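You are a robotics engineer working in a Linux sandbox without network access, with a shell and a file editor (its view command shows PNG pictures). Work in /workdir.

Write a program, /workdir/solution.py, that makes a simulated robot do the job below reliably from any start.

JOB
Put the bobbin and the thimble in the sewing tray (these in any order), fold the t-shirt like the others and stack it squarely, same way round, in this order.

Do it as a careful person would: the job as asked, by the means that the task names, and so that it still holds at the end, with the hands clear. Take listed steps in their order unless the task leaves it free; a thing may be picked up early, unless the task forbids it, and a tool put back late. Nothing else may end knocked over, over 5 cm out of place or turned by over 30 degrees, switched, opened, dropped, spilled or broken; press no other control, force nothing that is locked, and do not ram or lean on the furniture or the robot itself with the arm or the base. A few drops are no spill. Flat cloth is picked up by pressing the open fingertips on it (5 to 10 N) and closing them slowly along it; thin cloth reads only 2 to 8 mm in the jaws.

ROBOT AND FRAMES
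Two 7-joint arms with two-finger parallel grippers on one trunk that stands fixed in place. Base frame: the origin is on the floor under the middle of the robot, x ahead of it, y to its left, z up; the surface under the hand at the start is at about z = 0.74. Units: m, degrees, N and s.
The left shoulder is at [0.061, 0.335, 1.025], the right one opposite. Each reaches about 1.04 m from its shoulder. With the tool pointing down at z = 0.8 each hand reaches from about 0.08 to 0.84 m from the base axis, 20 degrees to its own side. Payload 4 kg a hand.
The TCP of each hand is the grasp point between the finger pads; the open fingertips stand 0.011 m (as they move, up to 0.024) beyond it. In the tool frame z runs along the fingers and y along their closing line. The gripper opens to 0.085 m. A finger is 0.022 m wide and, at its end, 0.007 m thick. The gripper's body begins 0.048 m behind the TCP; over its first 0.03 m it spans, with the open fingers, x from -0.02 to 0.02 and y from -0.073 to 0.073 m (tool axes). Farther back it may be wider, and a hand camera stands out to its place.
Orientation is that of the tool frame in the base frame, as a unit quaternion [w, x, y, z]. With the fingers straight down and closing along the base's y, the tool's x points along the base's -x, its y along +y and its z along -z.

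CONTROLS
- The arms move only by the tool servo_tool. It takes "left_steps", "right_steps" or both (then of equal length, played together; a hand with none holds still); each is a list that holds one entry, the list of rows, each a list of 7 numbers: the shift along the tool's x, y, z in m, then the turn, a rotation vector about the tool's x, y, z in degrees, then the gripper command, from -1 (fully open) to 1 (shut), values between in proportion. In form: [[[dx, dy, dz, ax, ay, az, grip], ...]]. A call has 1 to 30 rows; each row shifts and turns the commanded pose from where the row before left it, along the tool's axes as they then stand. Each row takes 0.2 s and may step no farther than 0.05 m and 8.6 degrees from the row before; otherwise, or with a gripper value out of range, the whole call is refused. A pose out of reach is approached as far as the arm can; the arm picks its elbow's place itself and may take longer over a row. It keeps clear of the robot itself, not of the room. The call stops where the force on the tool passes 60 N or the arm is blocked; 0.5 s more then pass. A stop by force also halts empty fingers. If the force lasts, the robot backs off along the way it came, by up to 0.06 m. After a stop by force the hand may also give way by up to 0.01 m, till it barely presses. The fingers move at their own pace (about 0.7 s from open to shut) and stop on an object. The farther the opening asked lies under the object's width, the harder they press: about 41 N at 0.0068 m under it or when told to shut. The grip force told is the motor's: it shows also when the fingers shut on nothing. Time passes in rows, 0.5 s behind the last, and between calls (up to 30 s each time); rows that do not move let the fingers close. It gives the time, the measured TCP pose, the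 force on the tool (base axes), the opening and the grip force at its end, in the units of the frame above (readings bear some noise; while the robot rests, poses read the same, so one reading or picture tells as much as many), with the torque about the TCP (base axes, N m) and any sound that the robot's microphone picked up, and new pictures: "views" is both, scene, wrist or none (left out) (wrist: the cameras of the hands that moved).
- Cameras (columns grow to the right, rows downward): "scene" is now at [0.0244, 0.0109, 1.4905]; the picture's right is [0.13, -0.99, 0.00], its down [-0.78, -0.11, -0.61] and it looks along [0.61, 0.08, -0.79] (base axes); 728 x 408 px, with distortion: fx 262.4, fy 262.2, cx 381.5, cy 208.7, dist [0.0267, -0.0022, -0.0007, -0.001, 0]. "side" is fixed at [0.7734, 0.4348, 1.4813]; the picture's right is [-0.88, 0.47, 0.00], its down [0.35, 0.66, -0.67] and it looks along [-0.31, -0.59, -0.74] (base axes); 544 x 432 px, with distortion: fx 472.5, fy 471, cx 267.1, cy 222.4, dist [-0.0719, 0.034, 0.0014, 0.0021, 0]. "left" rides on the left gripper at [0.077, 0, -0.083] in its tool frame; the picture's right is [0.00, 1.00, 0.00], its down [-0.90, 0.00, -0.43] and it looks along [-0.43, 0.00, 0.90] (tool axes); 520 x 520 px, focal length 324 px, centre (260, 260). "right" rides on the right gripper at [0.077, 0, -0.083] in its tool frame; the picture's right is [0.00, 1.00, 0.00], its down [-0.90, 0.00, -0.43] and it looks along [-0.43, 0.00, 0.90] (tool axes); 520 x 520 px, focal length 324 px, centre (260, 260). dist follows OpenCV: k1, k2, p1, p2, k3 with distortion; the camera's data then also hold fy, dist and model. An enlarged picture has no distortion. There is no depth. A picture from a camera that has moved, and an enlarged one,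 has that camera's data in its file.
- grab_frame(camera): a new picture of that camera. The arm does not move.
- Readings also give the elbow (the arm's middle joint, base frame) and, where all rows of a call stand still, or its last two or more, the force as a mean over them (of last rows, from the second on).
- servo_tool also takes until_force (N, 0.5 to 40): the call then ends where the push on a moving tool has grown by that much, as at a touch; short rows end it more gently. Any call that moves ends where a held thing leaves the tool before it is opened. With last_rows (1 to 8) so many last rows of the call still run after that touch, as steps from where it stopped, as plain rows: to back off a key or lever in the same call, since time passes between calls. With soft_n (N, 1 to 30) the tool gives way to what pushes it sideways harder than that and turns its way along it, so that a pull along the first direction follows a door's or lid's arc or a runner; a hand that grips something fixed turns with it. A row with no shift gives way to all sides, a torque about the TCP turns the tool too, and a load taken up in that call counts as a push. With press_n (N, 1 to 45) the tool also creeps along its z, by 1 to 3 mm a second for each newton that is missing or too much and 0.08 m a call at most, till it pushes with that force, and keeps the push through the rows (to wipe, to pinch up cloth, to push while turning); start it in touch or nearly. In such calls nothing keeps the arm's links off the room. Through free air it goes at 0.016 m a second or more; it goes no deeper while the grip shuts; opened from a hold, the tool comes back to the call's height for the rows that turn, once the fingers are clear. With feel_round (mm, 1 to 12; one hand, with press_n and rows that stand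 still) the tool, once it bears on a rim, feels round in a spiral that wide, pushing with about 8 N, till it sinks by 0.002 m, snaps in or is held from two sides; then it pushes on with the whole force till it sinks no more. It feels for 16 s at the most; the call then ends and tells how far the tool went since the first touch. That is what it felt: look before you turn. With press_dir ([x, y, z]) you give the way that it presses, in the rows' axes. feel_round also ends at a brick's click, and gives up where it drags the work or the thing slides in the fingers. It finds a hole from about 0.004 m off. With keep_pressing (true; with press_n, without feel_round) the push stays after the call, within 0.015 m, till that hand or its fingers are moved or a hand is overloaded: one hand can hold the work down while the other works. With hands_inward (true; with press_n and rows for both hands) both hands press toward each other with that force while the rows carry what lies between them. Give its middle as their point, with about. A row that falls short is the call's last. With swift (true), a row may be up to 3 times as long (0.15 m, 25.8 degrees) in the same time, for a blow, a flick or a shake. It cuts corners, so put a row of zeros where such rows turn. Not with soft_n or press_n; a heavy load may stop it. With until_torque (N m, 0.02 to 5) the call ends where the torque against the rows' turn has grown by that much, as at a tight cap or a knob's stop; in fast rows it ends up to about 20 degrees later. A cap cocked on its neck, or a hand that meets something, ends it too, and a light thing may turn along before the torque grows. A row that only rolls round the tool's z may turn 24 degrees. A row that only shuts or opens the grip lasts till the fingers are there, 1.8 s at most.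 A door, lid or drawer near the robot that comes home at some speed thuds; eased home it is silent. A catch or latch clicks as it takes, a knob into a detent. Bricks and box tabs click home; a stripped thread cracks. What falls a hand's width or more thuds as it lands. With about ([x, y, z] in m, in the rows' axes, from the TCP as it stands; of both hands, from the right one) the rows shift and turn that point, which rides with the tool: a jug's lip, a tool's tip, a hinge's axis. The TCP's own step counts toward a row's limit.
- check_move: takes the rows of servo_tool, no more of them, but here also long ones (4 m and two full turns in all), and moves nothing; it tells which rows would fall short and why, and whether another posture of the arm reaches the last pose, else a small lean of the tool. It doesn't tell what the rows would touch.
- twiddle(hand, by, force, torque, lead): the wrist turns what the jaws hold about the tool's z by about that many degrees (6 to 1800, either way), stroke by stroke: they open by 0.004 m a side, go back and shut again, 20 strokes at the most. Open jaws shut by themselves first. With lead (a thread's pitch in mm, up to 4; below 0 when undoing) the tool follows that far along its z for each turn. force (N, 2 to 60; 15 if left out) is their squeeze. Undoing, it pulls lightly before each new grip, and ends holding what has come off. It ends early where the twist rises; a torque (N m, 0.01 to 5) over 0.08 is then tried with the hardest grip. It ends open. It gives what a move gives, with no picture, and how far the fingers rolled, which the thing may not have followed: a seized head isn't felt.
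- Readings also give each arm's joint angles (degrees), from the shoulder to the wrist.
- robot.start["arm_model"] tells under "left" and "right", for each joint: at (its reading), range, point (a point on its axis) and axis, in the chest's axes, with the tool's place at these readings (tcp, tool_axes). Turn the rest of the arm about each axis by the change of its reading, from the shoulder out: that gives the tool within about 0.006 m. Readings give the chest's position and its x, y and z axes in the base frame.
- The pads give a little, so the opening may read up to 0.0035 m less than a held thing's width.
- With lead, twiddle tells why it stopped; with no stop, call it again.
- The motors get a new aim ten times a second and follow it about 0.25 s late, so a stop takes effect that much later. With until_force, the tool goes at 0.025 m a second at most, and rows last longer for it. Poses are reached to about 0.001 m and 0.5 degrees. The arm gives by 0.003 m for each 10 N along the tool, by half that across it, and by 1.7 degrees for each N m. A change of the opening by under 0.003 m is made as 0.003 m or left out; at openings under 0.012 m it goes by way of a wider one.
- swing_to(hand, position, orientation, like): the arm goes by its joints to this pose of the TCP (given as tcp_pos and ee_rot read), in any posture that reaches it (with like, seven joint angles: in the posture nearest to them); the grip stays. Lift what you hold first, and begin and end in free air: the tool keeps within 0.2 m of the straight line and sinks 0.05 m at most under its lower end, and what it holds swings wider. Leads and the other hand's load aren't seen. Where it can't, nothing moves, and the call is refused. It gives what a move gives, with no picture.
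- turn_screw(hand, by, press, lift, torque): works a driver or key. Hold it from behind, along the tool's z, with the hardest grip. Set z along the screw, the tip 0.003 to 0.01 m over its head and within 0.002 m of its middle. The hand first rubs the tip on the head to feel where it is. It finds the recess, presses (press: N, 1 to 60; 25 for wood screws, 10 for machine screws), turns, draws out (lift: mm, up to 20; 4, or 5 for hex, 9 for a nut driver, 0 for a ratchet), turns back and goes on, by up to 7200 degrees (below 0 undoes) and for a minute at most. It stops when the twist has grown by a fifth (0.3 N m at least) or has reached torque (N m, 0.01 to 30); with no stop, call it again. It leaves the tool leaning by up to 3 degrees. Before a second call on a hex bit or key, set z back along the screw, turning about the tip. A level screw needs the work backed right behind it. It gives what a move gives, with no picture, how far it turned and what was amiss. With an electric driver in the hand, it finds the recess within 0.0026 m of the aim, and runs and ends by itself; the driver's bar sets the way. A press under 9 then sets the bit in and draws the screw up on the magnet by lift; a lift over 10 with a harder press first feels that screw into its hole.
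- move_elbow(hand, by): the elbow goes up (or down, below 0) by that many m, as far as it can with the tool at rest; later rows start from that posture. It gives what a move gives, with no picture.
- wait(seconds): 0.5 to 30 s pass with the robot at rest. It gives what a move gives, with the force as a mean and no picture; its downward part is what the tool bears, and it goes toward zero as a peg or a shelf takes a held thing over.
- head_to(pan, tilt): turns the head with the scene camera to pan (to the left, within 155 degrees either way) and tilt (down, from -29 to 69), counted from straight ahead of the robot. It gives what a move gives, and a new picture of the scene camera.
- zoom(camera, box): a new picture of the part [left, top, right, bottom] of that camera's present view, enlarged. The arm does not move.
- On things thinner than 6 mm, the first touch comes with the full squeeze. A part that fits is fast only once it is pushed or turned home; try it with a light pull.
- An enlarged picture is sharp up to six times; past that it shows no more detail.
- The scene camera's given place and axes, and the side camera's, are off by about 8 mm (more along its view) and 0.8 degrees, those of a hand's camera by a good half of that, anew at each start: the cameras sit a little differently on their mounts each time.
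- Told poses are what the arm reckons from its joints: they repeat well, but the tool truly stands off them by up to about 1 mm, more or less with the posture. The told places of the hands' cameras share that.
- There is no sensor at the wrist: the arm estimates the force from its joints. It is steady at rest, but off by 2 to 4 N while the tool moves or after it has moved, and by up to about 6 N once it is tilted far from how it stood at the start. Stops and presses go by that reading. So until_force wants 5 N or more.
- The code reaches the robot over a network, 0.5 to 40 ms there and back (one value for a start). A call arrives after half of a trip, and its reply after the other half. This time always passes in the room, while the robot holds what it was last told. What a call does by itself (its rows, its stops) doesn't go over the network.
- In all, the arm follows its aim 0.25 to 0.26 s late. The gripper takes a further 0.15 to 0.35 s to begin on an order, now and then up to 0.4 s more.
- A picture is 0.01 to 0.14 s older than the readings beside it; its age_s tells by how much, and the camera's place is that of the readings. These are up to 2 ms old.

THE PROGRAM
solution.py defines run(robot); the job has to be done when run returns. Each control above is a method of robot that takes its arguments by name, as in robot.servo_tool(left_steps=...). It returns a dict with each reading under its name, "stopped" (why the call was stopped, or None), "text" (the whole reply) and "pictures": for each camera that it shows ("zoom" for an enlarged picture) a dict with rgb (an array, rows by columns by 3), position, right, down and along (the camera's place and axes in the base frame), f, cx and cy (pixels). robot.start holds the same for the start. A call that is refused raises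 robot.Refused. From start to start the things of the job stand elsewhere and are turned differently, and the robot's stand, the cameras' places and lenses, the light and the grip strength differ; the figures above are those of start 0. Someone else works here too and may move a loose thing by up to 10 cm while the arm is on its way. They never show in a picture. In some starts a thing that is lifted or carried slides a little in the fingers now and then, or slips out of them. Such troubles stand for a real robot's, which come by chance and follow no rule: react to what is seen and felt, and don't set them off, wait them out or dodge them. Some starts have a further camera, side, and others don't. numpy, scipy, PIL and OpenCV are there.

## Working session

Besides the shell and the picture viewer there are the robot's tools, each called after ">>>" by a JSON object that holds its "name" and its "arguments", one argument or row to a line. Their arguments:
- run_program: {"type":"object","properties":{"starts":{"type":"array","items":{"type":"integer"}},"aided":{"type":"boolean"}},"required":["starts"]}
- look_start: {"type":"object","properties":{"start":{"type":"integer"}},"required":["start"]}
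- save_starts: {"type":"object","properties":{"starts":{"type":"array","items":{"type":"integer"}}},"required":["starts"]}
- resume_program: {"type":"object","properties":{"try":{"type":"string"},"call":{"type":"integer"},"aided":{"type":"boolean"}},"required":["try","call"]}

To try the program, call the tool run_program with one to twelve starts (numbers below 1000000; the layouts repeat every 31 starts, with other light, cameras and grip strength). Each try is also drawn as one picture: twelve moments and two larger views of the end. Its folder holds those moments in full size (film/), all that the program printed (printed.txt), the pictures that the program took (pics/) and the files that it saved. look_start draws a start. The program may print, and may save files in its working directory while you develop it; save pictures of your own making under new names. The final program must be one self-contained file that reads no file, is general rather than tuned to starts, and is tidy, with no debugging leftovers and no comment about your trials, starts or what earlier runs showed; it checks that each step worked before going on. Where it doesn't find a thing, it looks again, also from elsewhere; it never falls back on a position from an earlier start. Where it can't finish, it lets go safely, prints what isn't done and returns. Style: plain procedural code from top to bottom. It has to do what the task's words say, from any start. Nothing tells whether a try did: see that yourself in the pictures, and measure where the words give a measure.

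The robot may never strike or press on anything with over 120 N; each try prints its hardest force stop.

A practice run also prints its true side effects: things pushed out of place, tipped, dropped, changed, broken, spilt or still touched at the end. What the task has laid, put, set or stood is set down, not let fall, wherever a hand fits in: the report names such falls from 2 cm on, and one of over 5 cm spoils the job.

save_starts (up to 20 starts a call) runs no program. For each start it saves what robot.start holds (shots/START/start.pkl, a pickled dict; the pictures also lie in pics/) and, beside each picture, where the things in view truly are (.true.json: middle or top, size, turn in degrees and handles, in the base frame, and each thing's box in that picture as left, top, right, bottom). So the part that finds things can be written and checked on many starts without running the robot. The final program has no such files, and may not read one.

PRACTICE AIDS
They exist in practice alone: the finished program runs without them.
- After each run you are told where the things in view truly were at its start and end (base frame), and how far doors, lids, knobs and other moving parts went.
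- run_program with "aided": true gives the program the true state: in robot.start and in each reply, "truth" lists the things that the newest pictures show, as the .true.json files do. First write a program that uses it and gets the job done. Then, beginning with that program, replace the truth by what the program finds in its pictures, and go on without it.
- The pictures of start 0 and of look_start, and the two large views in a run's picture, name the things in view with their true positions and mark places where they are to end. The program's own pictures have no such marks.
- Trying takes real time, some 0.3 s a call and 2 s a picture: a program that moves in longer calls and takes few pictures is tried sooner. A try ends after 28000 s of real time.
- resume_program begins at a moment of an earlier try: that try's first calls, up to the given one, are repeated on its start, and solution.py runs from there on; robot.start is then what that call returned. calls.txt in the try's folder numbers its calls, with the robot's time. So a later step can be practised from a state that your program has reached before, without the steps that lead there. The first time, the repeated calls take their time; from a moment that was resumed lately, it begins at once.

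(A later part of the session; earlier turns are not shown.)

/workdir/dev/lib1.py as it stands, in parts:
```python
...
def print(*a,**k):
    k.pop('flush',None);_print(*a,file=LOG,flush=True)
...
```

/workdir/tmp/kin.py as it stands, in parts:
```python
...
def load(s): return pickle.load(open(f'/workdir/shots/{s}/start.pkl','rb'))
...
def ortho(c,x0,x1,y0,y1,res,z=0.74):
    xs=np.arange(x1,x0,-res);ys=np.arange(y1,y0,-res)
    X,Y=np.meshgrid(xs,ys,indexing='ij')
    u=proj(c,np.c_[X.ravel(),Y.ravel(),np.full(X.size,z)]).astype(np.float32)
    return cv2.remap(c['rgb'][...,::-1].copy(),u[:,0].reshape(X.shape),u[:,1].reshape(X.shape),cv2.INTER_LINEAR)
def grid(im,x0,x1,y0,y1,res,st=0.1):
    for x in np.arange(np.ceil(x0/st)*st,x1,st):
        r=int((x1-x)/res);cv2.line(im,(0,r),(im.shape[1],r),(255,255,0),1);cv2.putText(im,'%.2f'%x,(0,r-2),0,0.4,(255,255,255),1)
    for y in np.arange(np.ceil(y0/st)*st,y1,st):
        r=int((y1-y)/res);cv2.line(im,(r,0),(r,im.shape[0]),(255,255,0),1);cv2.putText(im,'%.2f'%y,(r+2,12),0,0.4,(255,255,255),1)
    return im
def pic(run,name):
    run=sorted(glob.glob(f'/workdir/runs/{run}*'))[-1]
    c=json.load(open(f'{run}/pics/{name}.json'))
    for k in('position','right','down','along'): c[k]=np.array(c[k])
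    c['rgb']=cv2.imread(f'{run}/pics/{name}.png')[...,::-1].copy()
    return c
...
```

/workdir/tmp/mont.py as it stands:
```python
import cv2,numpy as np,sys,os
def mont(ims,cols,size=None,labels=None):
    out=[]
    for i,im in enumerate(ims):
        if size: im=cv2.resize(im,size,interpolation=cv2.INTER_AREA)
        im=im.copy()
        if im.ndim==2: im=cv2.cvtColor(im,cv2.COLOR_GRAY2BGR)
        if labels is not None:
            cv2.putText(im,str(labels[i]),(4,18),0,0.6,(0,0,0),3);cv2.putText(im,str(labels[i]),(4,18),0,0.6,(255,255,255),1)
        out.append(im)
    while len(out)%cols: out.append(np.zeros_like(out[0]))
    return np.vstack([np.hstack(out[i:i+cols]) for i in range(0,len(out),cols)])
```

```bash
cd /workdir && cat tmp/kin.py tmp/last.py tmp/v.py; for d in runs/012_start*; do echo == $d; cat $d/log.txt 2>/dev/null | cut -c1-200 | tail -12; done
```

```text
import pickle,numpy as np,cv2,json,glob
from scipy.spatial.transform import Rotation as Rot
def load(s): return pickle.load(open(f'/workdir/shots/{s}/start.pkl','rb'))
def truth(s):
    th={}
    for f in glob.glob(f'/workdir/shots/{s}/pics/*.true.json'):
        for t in json.load(open(f))['things']: th.setdefault(t['name'],t)
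    return th
def fk(m,q,chest=np.array([0,0,1.0245])):
    R=np.eye(3);t=np.zeros(3);pts=[];axs=[]
    for p,a,d in zip(np.array(m['point']),np.array(m['axis']),np.radians(np.array(q)-m['at'])):
        pts.append(R@p+t+chest);axs.append(R@a)
        Q=Rot.from_rotvec(a/np.linalg.norm(a)*d).as_matrix()
        t=R@(p-Q@p)+t;R=R@Q
    return np.array(pts),np.array(axs),R@np.array(m['tcp'])+t+chest,R@np.array(m['tool_axes']).T
def proj(c,P):
    d=np.atleast_2d(P)-c['position'];z=d@c['along'];x=d@c['right']/z;y=d@c['down']/z
    if 'dist' in c:
        k1,k2,p1,p2,k3=c['dist'];r2=x*x+y*y;k=1+k1*r2+k2*r2*r2+k3*r2**3
        x,y=x*k+2*p1*x*y+p2*(r2+2*x*x),y*k+p1*(r2+2*y*y)+2*p2*x*y
    return np.c_[c['cx']+c['f']*x,c['cy']+c.get('fy',c['f'])*y]
def ortho(c,x0,x1,y0,y1,res,z=0.74):
    xs=np.arange(x1,x0,-res);ys=np.arange(y1,y0,-res)
    X,Y=np.meshgrid(xs,ys,indexing='ij')
    u=proj(c,np.c_[X.ravel(),Y.ravel(),np.full(X.size,z)]).astype(np.float32)
    return cv2.remap(c['rgb'][...,::-1].copy(),u[:,0].reshape(X.shape),u[:,1].reshape(X.shape),cv2.INTER_LINEAR)
def grid(im,x0,x1,y0,y1,res,st=0.1):
    for x in np.arange(np.ceil(x0/st)*st,x1,st):
        r=int((x1-x)/res);cv2.line(im,(0,r),(im.shape[1],r),(255,255,0),1);cv2.putText(im,'%.2f'%x,(0,r-2),0,0.4,(255,255,255),1)
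    for y in np.arange(np.ceil(y0/st)*st,y1,st):
        r=int((y1-y)/res);cv2.line(im,(r,0),(r,im.shape[0]),(255,255,0),1);cv2.putText(im,'%.2f'%y,(r+2,12),0,0.4,(255,255,255),1)
    return im
def pic(run,name):
    run=sorted(glob.glob(f'/workdir/runs/{run}*'))[-1]
    c=json.load(open(f'{run}/pics/{name}.json'))
    for k in('position','right','down','along'): c[k]=np.array(c[k])
    c['rgb']=cv2.imread(f'{run}/pics/{name}.png')[...,::-1].copy()
    return c
def ray(c,u):
    d=c['along']+c['right']*(u[0]-c['cx'])/c['f']+c['down']*(u[1]-c['cy'])/c.get('fy',c['f']);return d/np.linalg.norm(d)
def tri(obs):
    A=np.zeros((3,3));b=np.zeros(3)
    for c,u in obs:
        d=ray(c,u);M=np.eye(3)-np.outer(d,d);A+=M;b+=M@c['position']
    return np.linalg.solve(A,b)
def onz(c,u,z):
    d=ray(c,u);return c['position']+d*(z-c['position'][2])/d[2]
import sys; sys.path.insert(0,'/workdir/tmp')
from mont import *
import glob
# last.py run pattern cols size [index]
idx=int(sys.argv[5]) if len(sys.argv)>5 else -1
runs=sorted(glob.glob(f'/workdir/runs/{sys.argv[1]}_*'),key=lambda r:int(r.split('start')[-1]))
ims=[];lab=[];sz=int(sys.argv[4])
for r in runs:
  for pat in sys.argv[2].split(','):
    fs=sorted(glob.glob(f'{r}/{pat}.png')+glob.glob(f'{r}/{pat}.jpg'))
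    if not fs: 
        ims.append(np.zeros((8,8,3),np.uint8));lab.append('');continue
    im=cv2.imread(fs[max(idx,-len(fs))]);h,w=im.shape[:2];k=sz/max(h,w)
    ims.append(cv2.resize(im,(int(round(w*k)),int(round(h*k))),interpolation=cv2.INTER_AREA));lab.append(r.split('start')[-1]+' '+os.path.basename(fs[max(idx,-len(fs))])[:-4])
H=max(i.shape[0] for i in ims);W=max(i.shape[1] for i in ims)
ims=[cv2.copyMakeBorder(i,0,H-i.shape[0],0,W-i.shape[1],0) for i in ims]
cv2.imwrite('/workdir/tmp/a.png',mont(ims,int(sys.argv[3]),None,lab))
import sys; sys.path.insert(0,'/workdir/tmp')
from mont import *
import glob
# usage: v.py run pattern cols size
run=sorted(glob.glob(f'/workdir/runs/{sys.argv[1]}*'))[-1]
fs=[]
for p in sys.argv[2].split(','): fs+=sorted(glob.glob(f'{run}/{p}.png'))+sorted(glob.glob(f'{run}/{p}.jpg'))
if len(sys.argv)>5: fs=sorted(fs)
cols=int(sys.argv[3]);sz=int(sys.argv[4])
ims=[]
for f in fs:
    im=cv2.imread(f);h,w=im.shape[:2];k=sz/max(h,w)
    im=cv2.resize(im,(int(round(w*k)),int(round(h*k))),interpolation=cv2.INTER_AREA if k<1 else cv2.INTER_CUBIC);ims.append(im)
H=max(i.shape[0] for i in ims);W=max(i.shape[1] for i in ims)
ims=[cv2.copyMakeBorder(i,0,H-i.shape[0],0,W-i.shape[1],0) for i in ims]
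cv2.imwrite('/workdir/tmp/a.png',mont(ims,cols,None,[os.path.basename(f)[:-4] for f in fs]))
== runs/012_start117
closed left t=29.4 [0.5194, -0.0821, 0.7682] F [-0.1, -0.2, 8.1] open 0.0024 gf 6.8 J [39.5, 54.0, -8.6, 75.9, 16.4, 44.6, 130.9] real 64
pressed right t=34.6 [0.4777, -0.2389, 0.7661] F [0.3, -0.1, 3.4] open 0.02 gf 0.1 J [-7.1, 44.1, -28.5, 109.3, 34.9, 35.4, 78.3] real 103
closed right t=40.1 [0.4791, -0.2385, 0.766] F [0.9, -0.2, 6.9] open 0.0024 gf 4.4 J [-6.8, 43.9, -28.2, 109.4, 35.1, 34.9, 77.8] real 146
 own [[0.615, -0.201, 0.77], [0.468, -0.232, 0.741], [0.52, -0.075, 0.748], [0.653, -0.18, 0.745]] neck [0.627, -0.203, 0.742] top 0.805 open 0.26
 own [[0.503, -0.312, 0.943], [0.496, -0.28, 1.125], [0.502, -0.019, 1.132], [0.553, -0.184, 0.775]] neck [0.544, -0.041, 0.923] top 1.154 open 0.23
hang own [[0.784, -0.302, 0.94], [0.775, -0.278, 1.114], [0.782, -0.017, 1.123], [0.83, -0.191, 0.772]] neck [0.835, -0.047, 0.921] top 1.152 open 0.24
 left t=48.3 [0.7702, -0.0239, 1.149] F [0.4, -0.9, 1.0] open 0.002 gf 6.6 J [35.2, 41.2, -4.1, 48.0, 39.1, 53.7, 129.6] real 203
 right t=48.3 [0.7702, -0.2743, 1.1495] F [-2.3, -0.8, 2.0] open 0.002 gf 4.5 J [-19.7, 30.0, -44.7, 76.5, 50.9, 38.5, 139.5] real 203
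laid own [[0.592, -0.339, 0.762], [0.371, -0.281, 0.769], [0.374, -0.018, 0.768], [0.748, -0.161, 0.749]] neck [0.587, -0.023, 0.743] top 0.791 open 0.92
STOP stopped in row 3 (right hand): the arm was blocked (upper arm on something outside); the commanded pose is now the measured one
end own [[0.591, -0.339, 0.763], [0.362, -0.283, 0.742], [0.373, -0.015, 0.752], [0.748, -0.161, 0.749]] neck [0.588, -0.023, 0.742] top 0.766 open 0.94
end 11:27:41 56.9
== runs/012_start148
closed left t=27.2 [0.472, -0.139, 0.8532] F [0.2, 0.9, -0.1] open 0.0 gf 25.7 J [44.1, 53.0, -10.5, 59.6, 9.1, 68.1, 103.5] real 31
 right t=35.0 [0.6132, -0.2036, 0.7923] F [2.7, 2.2, 1.5] open 0.002 gf 32.1 J [-12.3, 62.1, -53.3, 77.1, 50.9, 65.9, 134.2] real 53
 own [[0.616, -0.204, 0.761], [0.469, -0.236, 0.742], [0.524, -0.078, 0.741], [0.648, -0.181, 0.758]] neck [0.629, -0.203, 0.742] top 0.809 open 0.26
 own [[0.622, -0.24, 0.889], [0.485, -0.26, 0.743], [0.524, -0.078, 0.741], [0.658, -0.182, 0.742]] neck [0.631, -0.205, 0.743] top 0.909 open 0.27
 own [[0.516, -0.261, 1.094], [0.414, -0.251, 0.897], [0.503, -0.124, 0.741], [0.456, -0.285, 0.839]] neck [0.548, -0.294, 0.774] top 1.107 open 0.19
hang own [[0.74, -0.261, 1.089], [0.68, -0.272, 0.876], [0.623, -0.252, 0.743], [0.742, -0.292, 0.825]] neck [0.788, -0.184, 0.766] top 1.099 open 0.19
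 left t=43.3 [0.7201, -0.0395, 1.1097] F [0.5, 0.8, 2.6] open 0.0 gf 25.4 J [36.4, 39.0, -7.8, 55.8, 41.1, 55.2, 124.0] real 114
 right t=43.3 [0.7198, -0.2598, 1.1094] F [5.7, 0.2, 0.1] open 0.002 gf 31.8 J [-18.0, 25.4, -41.1, 85.9, 47.5, 36.5, 46.4] real 114
laid own [[0.351, -0.263, 0.802], [0.516, -0.251, 0.741], [0.554, -0.26, 0.741], [0.568, -0.278, 0.742]] neck [0.674, -0.171, 0.759] top 0.816 open 0.36
STOP stopped in row 2 (right hand): the arm was blocked (upper arm on something outside); the commanded pose is now the measured one
end own [[0.342, -0.27, 0.742], [0.516, -0.251, 0.742], [0.554, -0.26, 0.741], [0.568, -0.278, 0.742]] neck [0.674, -0.172, 0.758] top 0.779 open 0.38
end 11:26:55 51.8
== runs/012_start179
closed left t=25.9 [0.4751, -0.1837, 0.8426] F [-0.8, 0.7, 2.5] open 0.0 gf 34.9 J [45.9, 60.1, -14.6, 46.9, 12.9, 74.5, 96.2] real 28
 right t=35.0 [0.6145, -0.2043, 0.7913] F [-1.6, 0.0, 1.4] open 0.0019 gf 43.8 J [-8.7, 58.3, -43.5, 77.2, 42.2, 61.0, 139.7] real 49
 own [[0.616, -0.204, 0.76], [0.469, -0.237, 0.742], [0.524, -0.078, 0.741], [0.646, -0.182, 0.76]] neck [0.629, -0.203, 0.742] top 0.809 open 0.26
 own [[0.62, -0.241, 0.89], [0.484, -0.258, 0.743], [0.524, -0.078, 0.741], [0.658, -0.182, 0.742]] neck [0.63, -0.205, 0.742] top 0.91 open 0.27
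 own [[0.515, -0.261, 1.093], [0.418, -0.235, 0.896], [0.496, -0.131, 0.742], [0.451, -0.278, 0.84]] neck [0.553, -0.293, 0.775] top 1.107 open 0.19
hang own [[0.742, -0.262, 1.088], [0.674, -0.257, 0.875], [0.64, -0.259, 0.742], [0.742, -0.289, 0.824]] neck [0.786, -0.182, 0.766] top 1.099 open 0.18
 left t=42.7 [0.7205, -0.0408, 1.1104] F [1.9, -1.4, -0.9] open 0.0 gf 35.7 J [30.5, 40.3, -21.3, 55.3, 51.5, 58.7, 120.0] real 103
 right t=42.7 [0.7203, -0.2604, 1.1098] F [0.4, 0.3, 0.3] open 0.0019 gf 44.6 J [-12.8, 23.6, -31.9, 85.5, 38.3, 34.2, 53.5] real 103
laid own [[0.339, -0.263, 0.812], [0.464, -0.235, 0.742], [0.598, -0.257, 0.741], [0.53, -0.272, 0.741]] neck [0.666, -0.253, 0.771] top 0.828 open 0.36
STOP stopped in row 2 (right hand): the arm was blocked (upper arm on something outside); the commanded pose is now the measured one
end own [[0.317, -0.272, 0.742], [0.464, -0.235, 0.742], [0.598, -0.257, 0.741], [0.53, -0.272, 0.741]] neck [0.666, -0.253, 0.771] top 0.775 open 0.38
end 11:26:39 52.0
== runs/012_start210
closed left t=25.7 [0.4718, -0.1369, 0.8499] F [1.5, -0.1, 1.2] open 0.0 gf 15.9 J [38.0, 55.1, -25.1, 59.7, 21.9, 69.6, 96.5] real 29
 right t=33.4 [0.6141, -0.2034, 0.7918] F [-1.1, 1.9, 1.0] open 0.0024 gf 20.7 J [-12.5, 62.1, -53.4, 77.2, 50.9, 65.5, 134.4] real 47
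 own [[0.616, -0.202, 0.763], [0.469, -0.236, 0.742], [0.524, -0.078, 0.741], [0.647, -0.181, 0.759]] neck [0.629, -0.203, 0.742] top 0.809 open 0.26
 own [[0.622, -0.242, 0.89], [0.479, -0.253, 0.743], [0.524, -0.078, 0.741], [0.659, -0.183, 0.742]] neck [0.631, -0.206, 0.743] top 0.904 open 0.27
 own [[0.516, -0.26, 1.093], [0.439, -0.314, 0.894], [0.509, -0.115, 0.741], [0.482, -0.303, 0.835]] neck [0.547, -0.283, 0.772] top 1.107 open 0.18
hang own [[0.742, -0.261, 1.088], [0.787, -0.312, 0.88], [0.587, -0.213, 0.744], [0.788, -0.271, 0.824]] neck [0.768, -0.195, 0.76] top 1.098 open 0.16
 left t=41.7 [0.7206, -0.0391, 1.1095] F [1.5, 1.1, 1.7] open 0.0 gf 15.7 J [29.5, 40.5, -23.4, 55.4, 52.9, 59.3, 119.6] real 107
 right t=41.7 [0.7198, -0.2597, 1.1093] F [-0.2, 0.1, 2.0] open 0.002 gf 21.0 J [-18.4, 25.7, -41.7, 85.6, 47.2, 36.8, 47.0] real 107
laid own [[0.358, -0.261, 0.801], [0.512, -0.339, 0.742], [0.529, -0.21, 0.741], [0.604, -0.319, 0.742]] neck [0.675, -0.203, 0.769] top 0.816 open 0.46
STOP stopped in row 4 (right hand): the arm was blocked (upper arm on something outside); the commanded pose is now the measured one
end own [[0.338, -0.266, 0.744], [0.512, -0.339, 0.742], [0.529, -0.209, 0.741], [0.604, -0.319, 0.742]] neck [0.675, -0.203, 0.769] top 0.784 open 0.47
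end 11:26:50 49.2
== runs/012_start24
closed right t=31.8 [0.477, -0.2386, 0.7663] F [-1.8, -0.7, 7.9] open 0.0017 gf 40.0 J [-15.1, 48.5, -41.8, 109.1, 48.5, 41.7, 66.1] real 107
 own [[0.615, -0.2, 0.773], [0.462, -0.232, 0.743], [0.525, -0.078, 0.756], [0.652, -0.18, 0.745]] neck [0.627, -0.202, 0.742] top 0.807 open 0.26
 own [[0.467, -0.316, 0.953], [0.491, -0.28, 1.121], [0.517, -0.024, 1.13], [0.572, -0.181, 0.778]] neck [0.55, -0.04, 0.924] top 1.156 open 0.26
hang own [[0.769, -0.296, 0.944], [0.768, -0.281, 1.11], [0.794, -0.024, 1.125], [0.829, -0.188, 0.773]] neck [0.832, -0.045, 0.922] top 1.153 open 0.24
 left t=39.2 [0.7696, -0.025, 1.1498] F [-0.4, -0.2, -1.5] open 0.0011 gf 39.5 J [32.5, 41.6, -10.9, 47.5, 44.3, 55.4, 128.2] real 160
 right t=39.2 [0.7702, -0.2747, 1.1497] F [-0.4, 0.1, 1.2] open 0.0017 gf 40.2 J [-28.0, 37.2, -65.3, 76.2, 68.5, 48.0, 131.5] real 160
STOP stopped in row 16 (right hand): the arm was blocked (upper arm on something outside); the commanded pose is now the measured one
laid own [[0.546, -0.34, 0.751], [0.34, -0.28, 0.789], [0.359, -0.022, 0.8], [0.708, -0.152, 0.75]] neck [0.546, -0.018, 0.743] top 0.815 open 0.91
STOP stopped in row 2 (right hand): the arm was blocked; the commanded pose is now the measured one
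STOP stopped in row 1 (right hand): the arm was blocked (upper arm on something outside); the commanded pose is now the measured one
end own [[0.548, -0.34, 0.75], [0.32, -0.283, 0.743], [0.334, -0.02, 0.749], [0.708, -0.152, 0.75]] neck [0.546, -0.018, 0.743] top 0.768 open 0.95
end 11:27:31 46.3
== runs/012_start241
closed left t=25.6 [0.4709, -0.1372, 0.8504] F [-0.7, 0.8, 0.2] open 0.0 gf 33.0 J [45.3, 52.6, -7.4, 60.5, 6.4, 67.2, 105.6] real 26
 right t=32.9 [0.613, -0.2043, 0.7929] F [-1.2, 0.1, -0.5] open 0.0019 gf 40.6 J [-12.4, 61.7, -52.8, 77.5, 50.2, 65.2, 134.8] real 46
 own [[0.614, -0.206, 0.761], [0.469, -0.236, 0.742], [0.524, -0.078, 0.741], [0.649, -0.181, 0.757]] neck [0.629, -0.203, 0.742] top 0.809 open 0.26
 own [[0.62, -0.241, 0.89], [0.485, -0.26, 0.743], [0.524, -0.078, 0.741], [0.658, -0.181, 0.743]] neck [0.631, -0.205, 0.742] top 0.91 open 0.27
 own [[0.514, -0.261, 1.093], [0.416, -0.264, 0.898], [0.488, -0.131, 0.742], [0.469, -0.296, 0.839]] neck [0.557, -0.289, 0.777] top 1.109 open 0.18
hang own [[0.74, -0.262, 1.089], [0.698, -0.302, 0.88], [0.65, -0.274, 0.742], [0.762, -0.282, 0.825]] neck [0.783, -0.17, 0.771] top 1.102 open 0.19
 left t=39.8 [0.7194, -0.0406, 1.1092] F [-2.0, 2.8, 1.9] open 0.0 gf 32.8 J [38.5, 38.5, -3.2, 56.4, 37.4, 53.6, 125.4] real 91
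 right t=39.8 [0.7198, -0.2605, 1.1103] F [-1.2, -2.9, -1.0] open 0.0015 gf 41.3 J [-18.7, 25.7, -42.1, 85.4, 47.1, 37.3, 47.5] real 91
laid own [[0.378, -0.263, 0.773], [0.557, -0.288, 0.742], [0.588, -0.277, 0.741], [0.641, -0.284, 0.746]] neck [0.697, -0.179, 0.748] top 0.79 open 0.33
STOP stopped in row 2 (right hand): the arm was blocked (upper arm on something outside); the commanded pose is now the measured one
end own [[0.373, -0.267, 0.742], [0.557, -0.289, 0.742], [0.588, -0.277, 0.741], [0.641, -0.284, 0.746]] neck [0.697, -0.18, 0.748] top 0.78 open 0.34
end 11:26:05 48.8
== runs/012_start272
variant 8 11:23:44
bobbin left t=4.0 [0.5266, -0.0201, 0.7762] F [-1.3, 1.7, 0.1] open 0.0299 gf 30.6 J [25.1, 55.5, -23.0, 74.4, 23.2, 54.7, 127.5] real 3
thimble left t=13.6 [0.2767, -0.1337, 0.7702] F [-0.3, -0.1, -0.2] open 0.0184 gf 31.7 J [51.5, 48.9, -22.2, 91.7, 24.3, 44.2, 95.7] real 12
pressed left t=26.3 [0.4753, -0.2057, 0.839] F [-1.0, 0.4, 0.4] open 0.0202 gf 0.1 J [64.1, 65.0, 40.8, 42.3, -36.7, 81.5, 113.0] real 25
closed left t=27.4 [0.4752, -0.2056, 0.8368] F [-1.1, 0.7, 0.7] open 0.0 gf 24.5 J [64.1, 65.1, 40.6, 42.4, -36.6, 81.2, 113.0] real 27
 right t=34.8 [0.614, -0.2032, 0.792] F [-2.7, 1.6, 0.6] open 0.0022 gf 30.9 J [-10.6, 59.8, -48.1, 77.4, 46.1, 62.8, 137.1] real 45
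 own [[0.616, -0.203, 0.763], [0.469, -0.237, 0.742], [0.524, -0.078, 0.741], [0.647, -0.181, 0.759]] neck [0.628, -0.203, 0.742] top 0.809 open 0.26
 own [[0.622, -0.243, 0.89], [0.48, -0.256, 0.742], [0.524, -0.078, 0.741], [0.658, -0.182, 0.742]] neck [0.631, -0.205, 0.743] top 0.907 open 0.27
 own [[0.513, -0.261, 1.093], [0.413, -0.217, 0.895], [0.51, -0.117, 0.741], [0.44, -0.273, 0.839]] neck [0.535, -0.291, 0.772] top 1.106 open 0.19
 own [[0.607, -0.263, 0.741], [0.395, -0.23, 0.782], [0.439, -0.118, 0.742], [0.375, -0.369, 0.745]] neck [0.439, -0.288, 0.742] top 0.787 open 0.37
end own [[0.617, -0.258, 0.745], [0.395, -0.23, 0.782], [0.439, -0.118, 0.742], [0.375, -0.369, 0.745]] neck [0.439, -0.288, 0.742] top 0.787 open 0.37
end 11:26:04 49.0
== runs/012_start303
bobbin left t=4.1 [0.5254, -0.0204, 0.7766] F [-1.1, -0.5, 1.2] open 0.0299 gf 36.1 J [26.6, 54.8, -20.1, 74.6, 20.3, 54.0, 129.1] real 4
thimble left t=13.9 [0.2759, -0.132, 0.7691] F [0.3, 0.7, 0.5] open 0.0185 gf 37.3 J [52.9, 48.5, -19.9, 92.0, 21.7, 43.6, 97.8] real 14
pressed left t=25.6 [0.5187, -0.0826, 0.7687] F [0.4, 2.6, 6.0] open 0.02 gf 0.0 J [34.9, 55.4, -18.2, 75.3, 27.5, 47.3, 123.3] real 38
closed left t=27.1 [0.5191, -0.0844, 0.7685] F [-0.9, 1.2, 6.4] open 0.0015 gf 37.2 J [34.9, 55.4, -18.3, 75.3, 27.5, 47.0, 123.4] real 47
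pressed right t=33.1 [0.4778, -0.2381, 0.7657] F [-1.5, 0.7, 7.3] open 0.02 gf 0.0 J [-10.3, 45.6, -33.6, 109.3, 40.2, 37.2, 73.8] real 86
closed right t=38.6 [0.4789, -0.2378, 0.7659] F [-0.2, 1.0, 8.4] open 0.0029 gf 5.2 J [-10.4, 45.5, -33.6, 109.3, 40.2, 37.0, 73.8] real 135
 own [[0.615, -0.201, 0.773], [0.47, -0.233, 0.741], [0.525, -0.079, 0.757], [0.652, -0.181, 0.745]] neck [0.627, -0.203, 0.742] top 0.807 open 0.26
 own [[0.456, -0.321, 0.953], [0.5, -0.277, 1.122], [0.518, -0.025, 1.132], [0.556, -0.179, 0.777]] neck [0.551, -0.042, 0.926] top 1.153 open 0.25
STOP stopped in row 11 (right hand): the arm was blocked (upper arm on something outside); the commanded pose is now the measured one
 own [[0.227, -0.314, 0.874], [0.228, -0.277, 1.064], [0.245, -0.021, 1.065], [0.308, -0.167, 0.741]] neck [0.273, -0.024, 0.857] top 1.085 open 0.23
end own [[0.312, -0.285, 0.002], [0.216, -0.267, 0.001], [0.164, -0.089, 0.071], [0.278, -0.132, 0.032]] neck [0.252, -0.007, 0.038] top 0.08 open 0.5
end 11:27:30 50.6
== runs/012_start55
closed left t=25.9 [0.5191, -0.0825, 0.7683] F [-1.1, 0.8, 5.1] open 0.0015 gf 25.2 J [36.3, 54.9, -15.2, 75.4, 24.1, 46.5, 125.4] real 40
pressed right t=31.8 [0.4772, -0.2396, 0.7664] F [-1.0, 2.0, 5.0] open 0.0201 gf 0.0 J [-5.7, 43.3, -26.1, 109.6, 32.2, 34.2, 80.8] real 76
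closed right t=37.4 [0.4788, -0.2385, 0.7663] F [1.6, 2.4, 7.7] open 0.0025 gf 8.2 J [-5.1, 43.3, -25.8, 109.5, 32.4, 34.1, 80.2] real 121
 own [[0.615, -0.201, 0.769], [0.47, -0.23, 0.741], [0.525, -0.078, 0.757], [0.652, -0.18, 0.745]] neck [0.626, -0.203, 0.742] top 0.804 open 0.26
 own [[0.498, -0.309, 0.941], [0.494, -0.279, 1.126], [0.516, -0.021, 1.129], [0.564, -0.178, 0.776]] neck [0.555, -0.039, 0.925] top 1.153 open 0.24
hang own [[0.762, -0.304, 0.938], [0.769, -0.276, 1.112], [0.796, -0.02, 1.127], [0.836, -0.178, 0.772]] neck [0.84, -0.042, 0.924] top 1.149 open 0.24
 left t=45.3 [0.7709, -0.0243, 1.1499] F [-0.1, 0.3, 0.1] open 0.0015 gf 25.3 J [31.5, 42.0, -13.1, 46.9, 45.6, 56.1, 128.0] real 177
 right t=45.3 [0.7708, -0.274, 1.1488] F [1.2, 0.0, 0.0] open 0.0019 gf 8.2 J [-18.6, 29.1, -42.0, 77.2, 49.1, 36.6, 140.3] real 177
laid own [[0.474, -0.343, 0.742], [0.323, -0.276, 0.817], [0.332, -0.025, 0.802], [0.689, -0.163, 0.75]] neck [0.53, -0.024, 0.743] top 0.838 open 0.87
STOP stopped in row 4 (right hand): the arm was blocked (upper arm on something outside); the commanded pose is now the measured one
end own [[0.474, -0.343, 0.742], [0.315, -0.29, 0.743], [0.315, -0.02, 0.75], [0.689, -0.163, 0.75]] neck [0.53, -0.023, 0.743] top 0.767 open 0.91
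end 11:27:23 54.0
== runs/012_start86
pressed left t=25.3 [0.519, -0.082, 0.7679] F [-1.0, 1.7, 6.7] open 0.02 gf 0.1 J [30.6, 56.8, -26.8, 75.8, 36.8, 49.1, 117.5] real 38
closed left t=26.6 [0.5193, -0.0833, 0.7677] F [0.5, -0.1, 6.2] open 0.002 gf 32.0 J [30.6, 56.8, -26.6, 76.0, 36.8, 48.6, 116.9] real 48
pressed right t=31.9 [0.4747, -0.2467, 0.8423] F [0.0, -1.0, 0.0] open 0.02 gf 0.1 J [52.8, 90.4, 118.3, 109.5, -80.4, 116.5, -175.4] real 103
closed right t=33.3 [0.4749, -0.2465, 0.8396] F [0.0, -1.4, 0.3] open 0.0 gf 25.5 J [52.6, 90.5, 117.8, 109.8, -80.8, 116.4, -175.2] real 116
 own [[0.617, -0.201, 0.77], [0.466, -0.231, 0.743], [0.524, -0.079, 0.756], [0.653, -0.18, 0.745]] neck [0.627, -0.202, 0.742] top 0.808 open 0.26
 own [[0.521, -0.017, 0.742], [0.473, 0.006, 0.864], [0.519, -0.026, 1.138], [0.572, -0.035, 0.744]] neck [0.585, 0.008, 0.944] top 1.143 open 0.13
hang own [[0.76, -0.032, 0.742], [0.749, -0.025, 0.857], [0.796, -0.025, 1.133], [0.842, -0.003, 0.741]] neck [0.851, 0.021, 0.939] top 1.136 open 0.14
 left t=39.7 [0.7694, -0.025, 1.1496] F [-0.9, 1.8, -0.8] open 0.0015 gf 32.7 J [27.6, 43.1, -24.6, 47.2, 56.1, 59.2, 123.8] real 160
 right t=39.7 [0.7703, -0.2746, 1.1499] F [1.2, -1.3, 0.9] open 0.0 gf 25.6 J [47.8, 56.6, 105.9, 79.5, -90.9, 70.6, -137.9] real 160
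laid own [[0.755, -0.034, 0.742], [0.637, -0.058, 0.741], [0.516, -0.023, 0.917], [0.818, 0.003, 0.75]] neck [0.613, 0.055, 0.751] top 0.923 open 0.46
end own [[0.755, -0.034, 0.742], [0.638, -0.059, 0.741], [0.434, -0.03, 0.755], [0.818, 0.003, 0.75]] neck [0.617, 0.057, 0.742] top 0.776 open 0.54
end 11:27:25 46.5
```

```bash
cd /workdir && python3 tmp/last.py 012 'pics/*_left' 4 400 && cat runs/012_start117/calls.txt | cut -c1-160 | head -50; cat shots/24/pics/000_scene.true.json | head -c 3500
```

```text
1 3.0 s servo_tool
2 4.1 s servo_tool
3 6.8 s servo_tool
4 7.9 s servo_tool
5 9.0 s servo_tool
6 12.3 s servo_tool
7 13.6 s servo_tool
8 17.8 s servo_tool
9 18.9 s servo_tool
10 20.3 s servo_tool
11 21.8 s servo_tool
12 22.9 s servo_tool
13 23.9 s servo_tool
14 29.4 s servo_tool
15 30.3 s servo_tool
16 32.5 s servo_tool
17 33.6 s servo_tool
18 34.6 s servo_tool
19 40.1 s servo_tool
20 41.7 s servo_tool
21 43.7 s servo_tool
22 46.4 s servo_tool
23 48.3 s servo_tool
24 52.5 s servo_tool
25 53.6 s servo_tool
26 55.1 s servo_tool
27 56.9 s servo_tool
{"time_s": 0.0, "things": [{"name": "bobbin", "centre": [0.526, -0.02, 0.759], "size": [0.03, 0.03, 0.038], "yaw": 74.0, "tilt": 0, "foot_top_z": [0.74, 0.778], "box": [371, 185, 380, 199]}, {"name": "tee tray", "top": [0.482, 0.09, 0.744], "size": [0.124, 0.094], "yaw": 0.0}, {"name": "thimble", "centre": [0.277, -0.133, 0.751], "size": [0.02, 0.02, 0.023], "yaw": -174.0, "tilt": 0, "foot_top_z": [0.74, 0.763], "box": [418, 255, 425, 264]}, {"name": "baby t-shirt", "centre": [0.555, -0.17, 0.763], "corners": [[0.463, -0.231, 0.748], [0.621, -0.227, 0.742], [0.619, -0.105, 0.748], [0.512, -0.071, 0.743]], "top_z": 0.81, "own_corners": [[0.618, -0.208, 0.775], [0.469, -0.236, 0.742], [0.524, -0.078, 0.741], [0.634, -0.188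, 0.767]], "lies_open": 0.25, "neck": [0.628, -0.203, 0.742], "box": [390, 162, 450, 203]}, {"name": "sewing tray", "centre": [0.482, 0.09, 0.754], "size": [0.13, 0.1, 0.028], "yaw": 0.0, "tilt": 0, "foot_top_z": [0.74, 0.768], "box": [328, 188, 360, 226]}, {"name": "reel divider", "centre": [0.443, 0.24, 0.771], "size": [0.006, 0.044, 0.054], "yaw": 0.0, "tilt": 0, "foot_top_z": [0.744, 0.798], "box": [290, 214, 305, 223]}, {"name": "end cheek", "centre": [0.405, 0.225, 0.771], "size": [0.006, 0.074, 0.054], "yaw": 0.0, "tilt": 0, "foot_top_z": [0.744, 0.798], "box": [288, 226, 314, 235]}, {"name": "reel divider", "centre": [0.481, 0.24, 0.771], "size": [0.006, 0.044, 0.054], "yaw": 0.0, "tilt": 0, "foot_top_z": [0.744, 0.798], "box": [291, 204, 305, 214]}, {"name": "end cheek", "centre": [0.519, 0.225, 0.771], "size": [0.006, 0.074, 0.054], "yaw": 0.0, "tilt": 0, "foot_top_z": [0.744, 0.798], "box": [291, 194, 314, 204]}, {"name": "reel divider", "centre": [0.367, 0.24, 0.771], "size": [0.006, 0.044, 0.054], "yaw": 0.0, "tilt": 0, "foot_top_z": [0.744, 0.798], "box": [287, 237, 303, 246]}, {"name": "reel divider", "centre": [0.557, 0.24, 0.771], "size": [0.006, 0.044, 0.054], "yaw": 0.0, "tilt": 0, "foot_top_z": [0.744, 0.798], "box": [292, 184, 306, 194]}, {"name": "upright holder", "centre": [0.462, 0.24, 0.747], "size": [0.224, 0.064, 0.014], "yaw": 0.0, "tilt": 0, "foot_top_z": [0.74, 0.754], "box": [285, 188, 310, 252]}, {"name": "folded baby t-shirt", "centre": [0.621, -0.421, 0.77], "size": [0.163, 0.178, 0.02], "yaw": -85.0, "tilt": 0, "foot_top_z": [0.76, 0.78], "box": [458, 140, 512, 179]}, {"name": "folded baby t-shirt", "centre": [0.631, -0.414, 0.75], "size": [0.163, 0.178, 0.02], "yaw": -88.0, "tilt": 0, "foot_top_z": [0.738, 0.762], "box": [454, 148, 506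, 180]}]}
```

View /workdir/tmp/a.png

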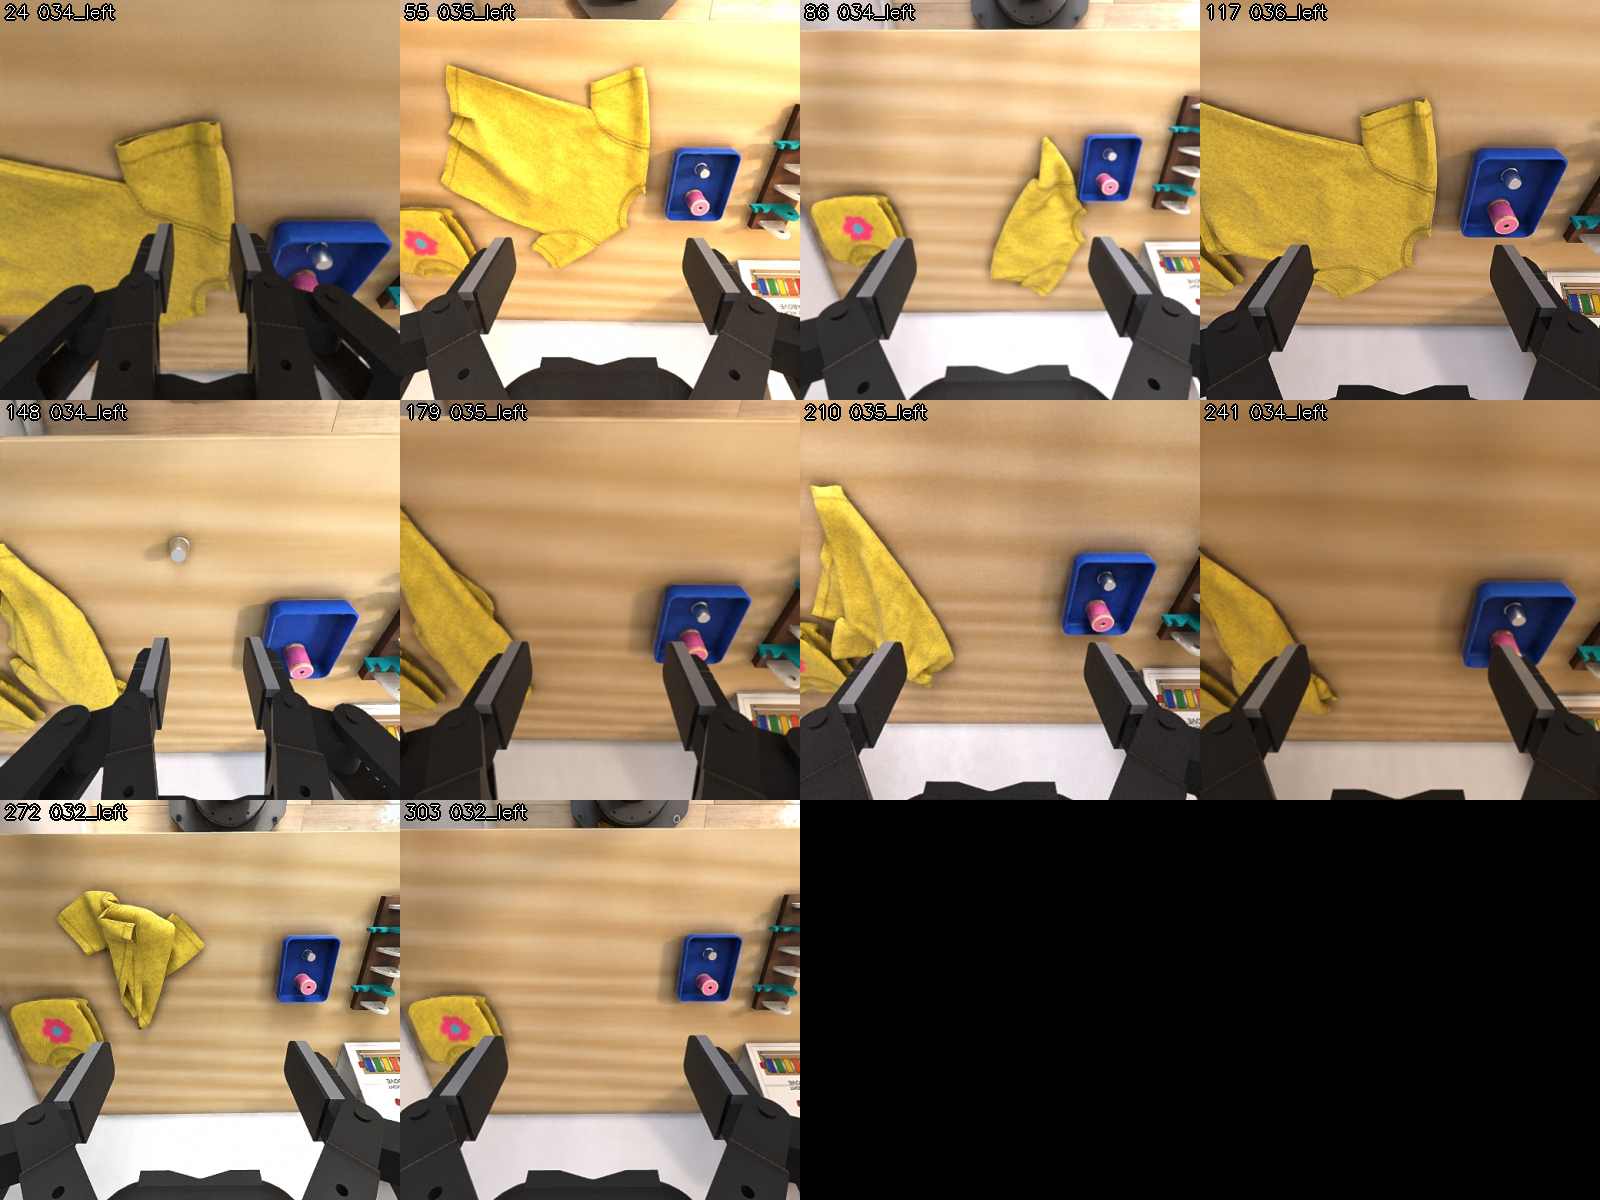

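View /workdir/runs/012_start117/film.png

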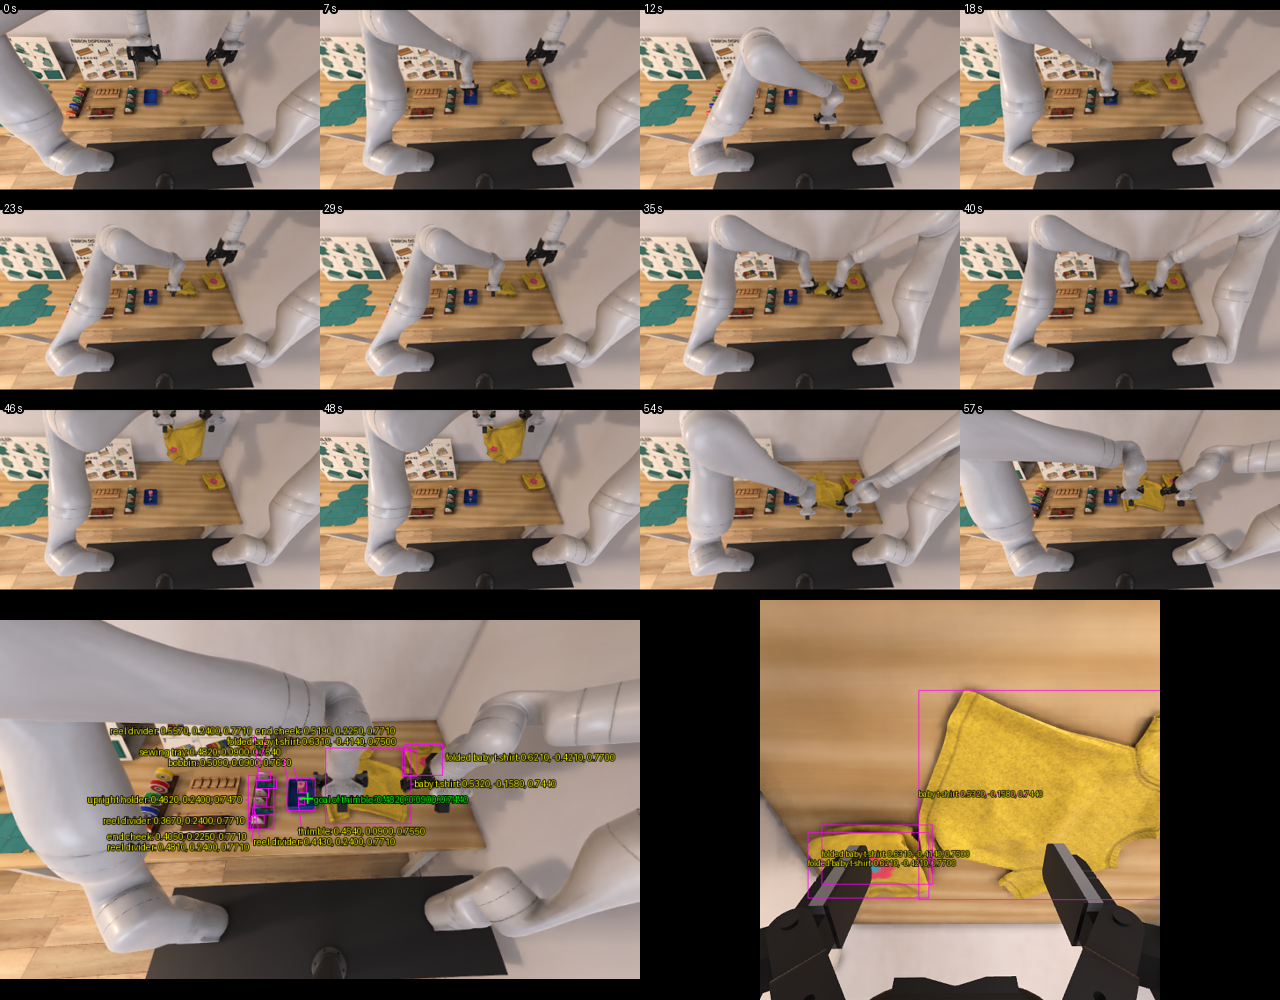

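```bash
cd /workdir && python3 -c "
import sys;sys.path.insert(0,'tmp')
from kin import *
ims=[]
for run,n in (('012_start55','035_left'),('012_start117','036_left')):
    c=pic(run,n);b=(0.26,0.80,-0.40,0.06)
    ims.append(grid(ortho(c,*b,0.0007,0.744),*b,0.0007,0.05))
cv2.imwrite('tmp/a.png',np.hstack(ims))
"; ls runs/012_start117/pics | tail -8; python3 -c "
import pickle;s=pickle.load(open('/workdir/shots/24/start.pkl','rb'));print(s['arm_model'])"
```

```text
025_right.json
025_right.png
031_scene.json
031_scene.png
036_left.json
036_left.png
036_right.json
036_right.png
{'left': {'at': [21.81, 25.94, -19.24, 79.81, 8.69, 75.69, 138.61], 'range': [[-175.0, 175.0], [-126.0, 126.0], [-175.0, 175.0], [2.0, 145.0], [-175.0, 175.0], [-117.0, 117.0], [-175.0, 175.0]], 'point': [[0.06, 0.33, -0.1284], [0.062, 0.335, 0.0], [0.1498, 0.3067, 0.1892], [0.2313, 0.2676, 0.3793], [0.3788, 0.1293, 0.3286], [0.4558, 0.0614, 0.3024], [0.4559, 0.0615, 0.135]], 'axis': [[0.0, 0.0, -1.0], [0.3715, 0.9284, 0.0], [0.4061, -0.1625, 0.8993], [0.6258, 0.7665, -0.1441], [0.7272, -0.6403, -0.2474], [0.6612, 0.7502, 0.0022], [0.0013, 0.0018, -1.0]], 'slides': [False, False, False, False, False, False, False], 'tcp': [0.4561, 0.0618, -0.0071], 'tool_axes': [[-1.0, 0.0, -0.0013], [0.0, 1.0, 0.0018], [0.0013, 0.0018, -1.0]]}, 'right': {'at': [-35.45, 34.77, -80.08, 81.68, 34.13, 91.11, 138.38], 'range': [[-175.0, 175.0], [-126.0, 126.0], [-175.0, 175.0], [2.0, 145.0], [-175.0, 175.0], [-117.0, 117.0], [-175.0, 175.0]], 'point': [[0.06, -0.33, -0.1284], [0.0569, -0.3344, 0.0], [0.1509, -0.4092, 0.1728], [0.2451, -0.4749, 0.3492], [0.3971, -0.3324, 0.3573], [0.4761, -0.2618, 0.3596], [0.4762, -0.2613, 0.1921]], 'axis': [[0.0, 0.0, 1.0], [0.58, 0.8146, 0.0], [-0.4646, 0.3308, -0.8214], [-0.5592, 0.6096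, 0.5618], [-0.7466, -0.665, -0.0216], [-0.6651, 0.7467, 0.001], [-0.001, -0.0022, 1.0]], 'slides': [False, False, False, False, False, False, False], 'tcp': [0.4763, -0.261, 0.0501], 'tool_axes': [[-1.0, -0.0013, -0.0011], [-0.0013, 1.0, 0.0022], [0.001, 0.0022, -1.0]]}}
```

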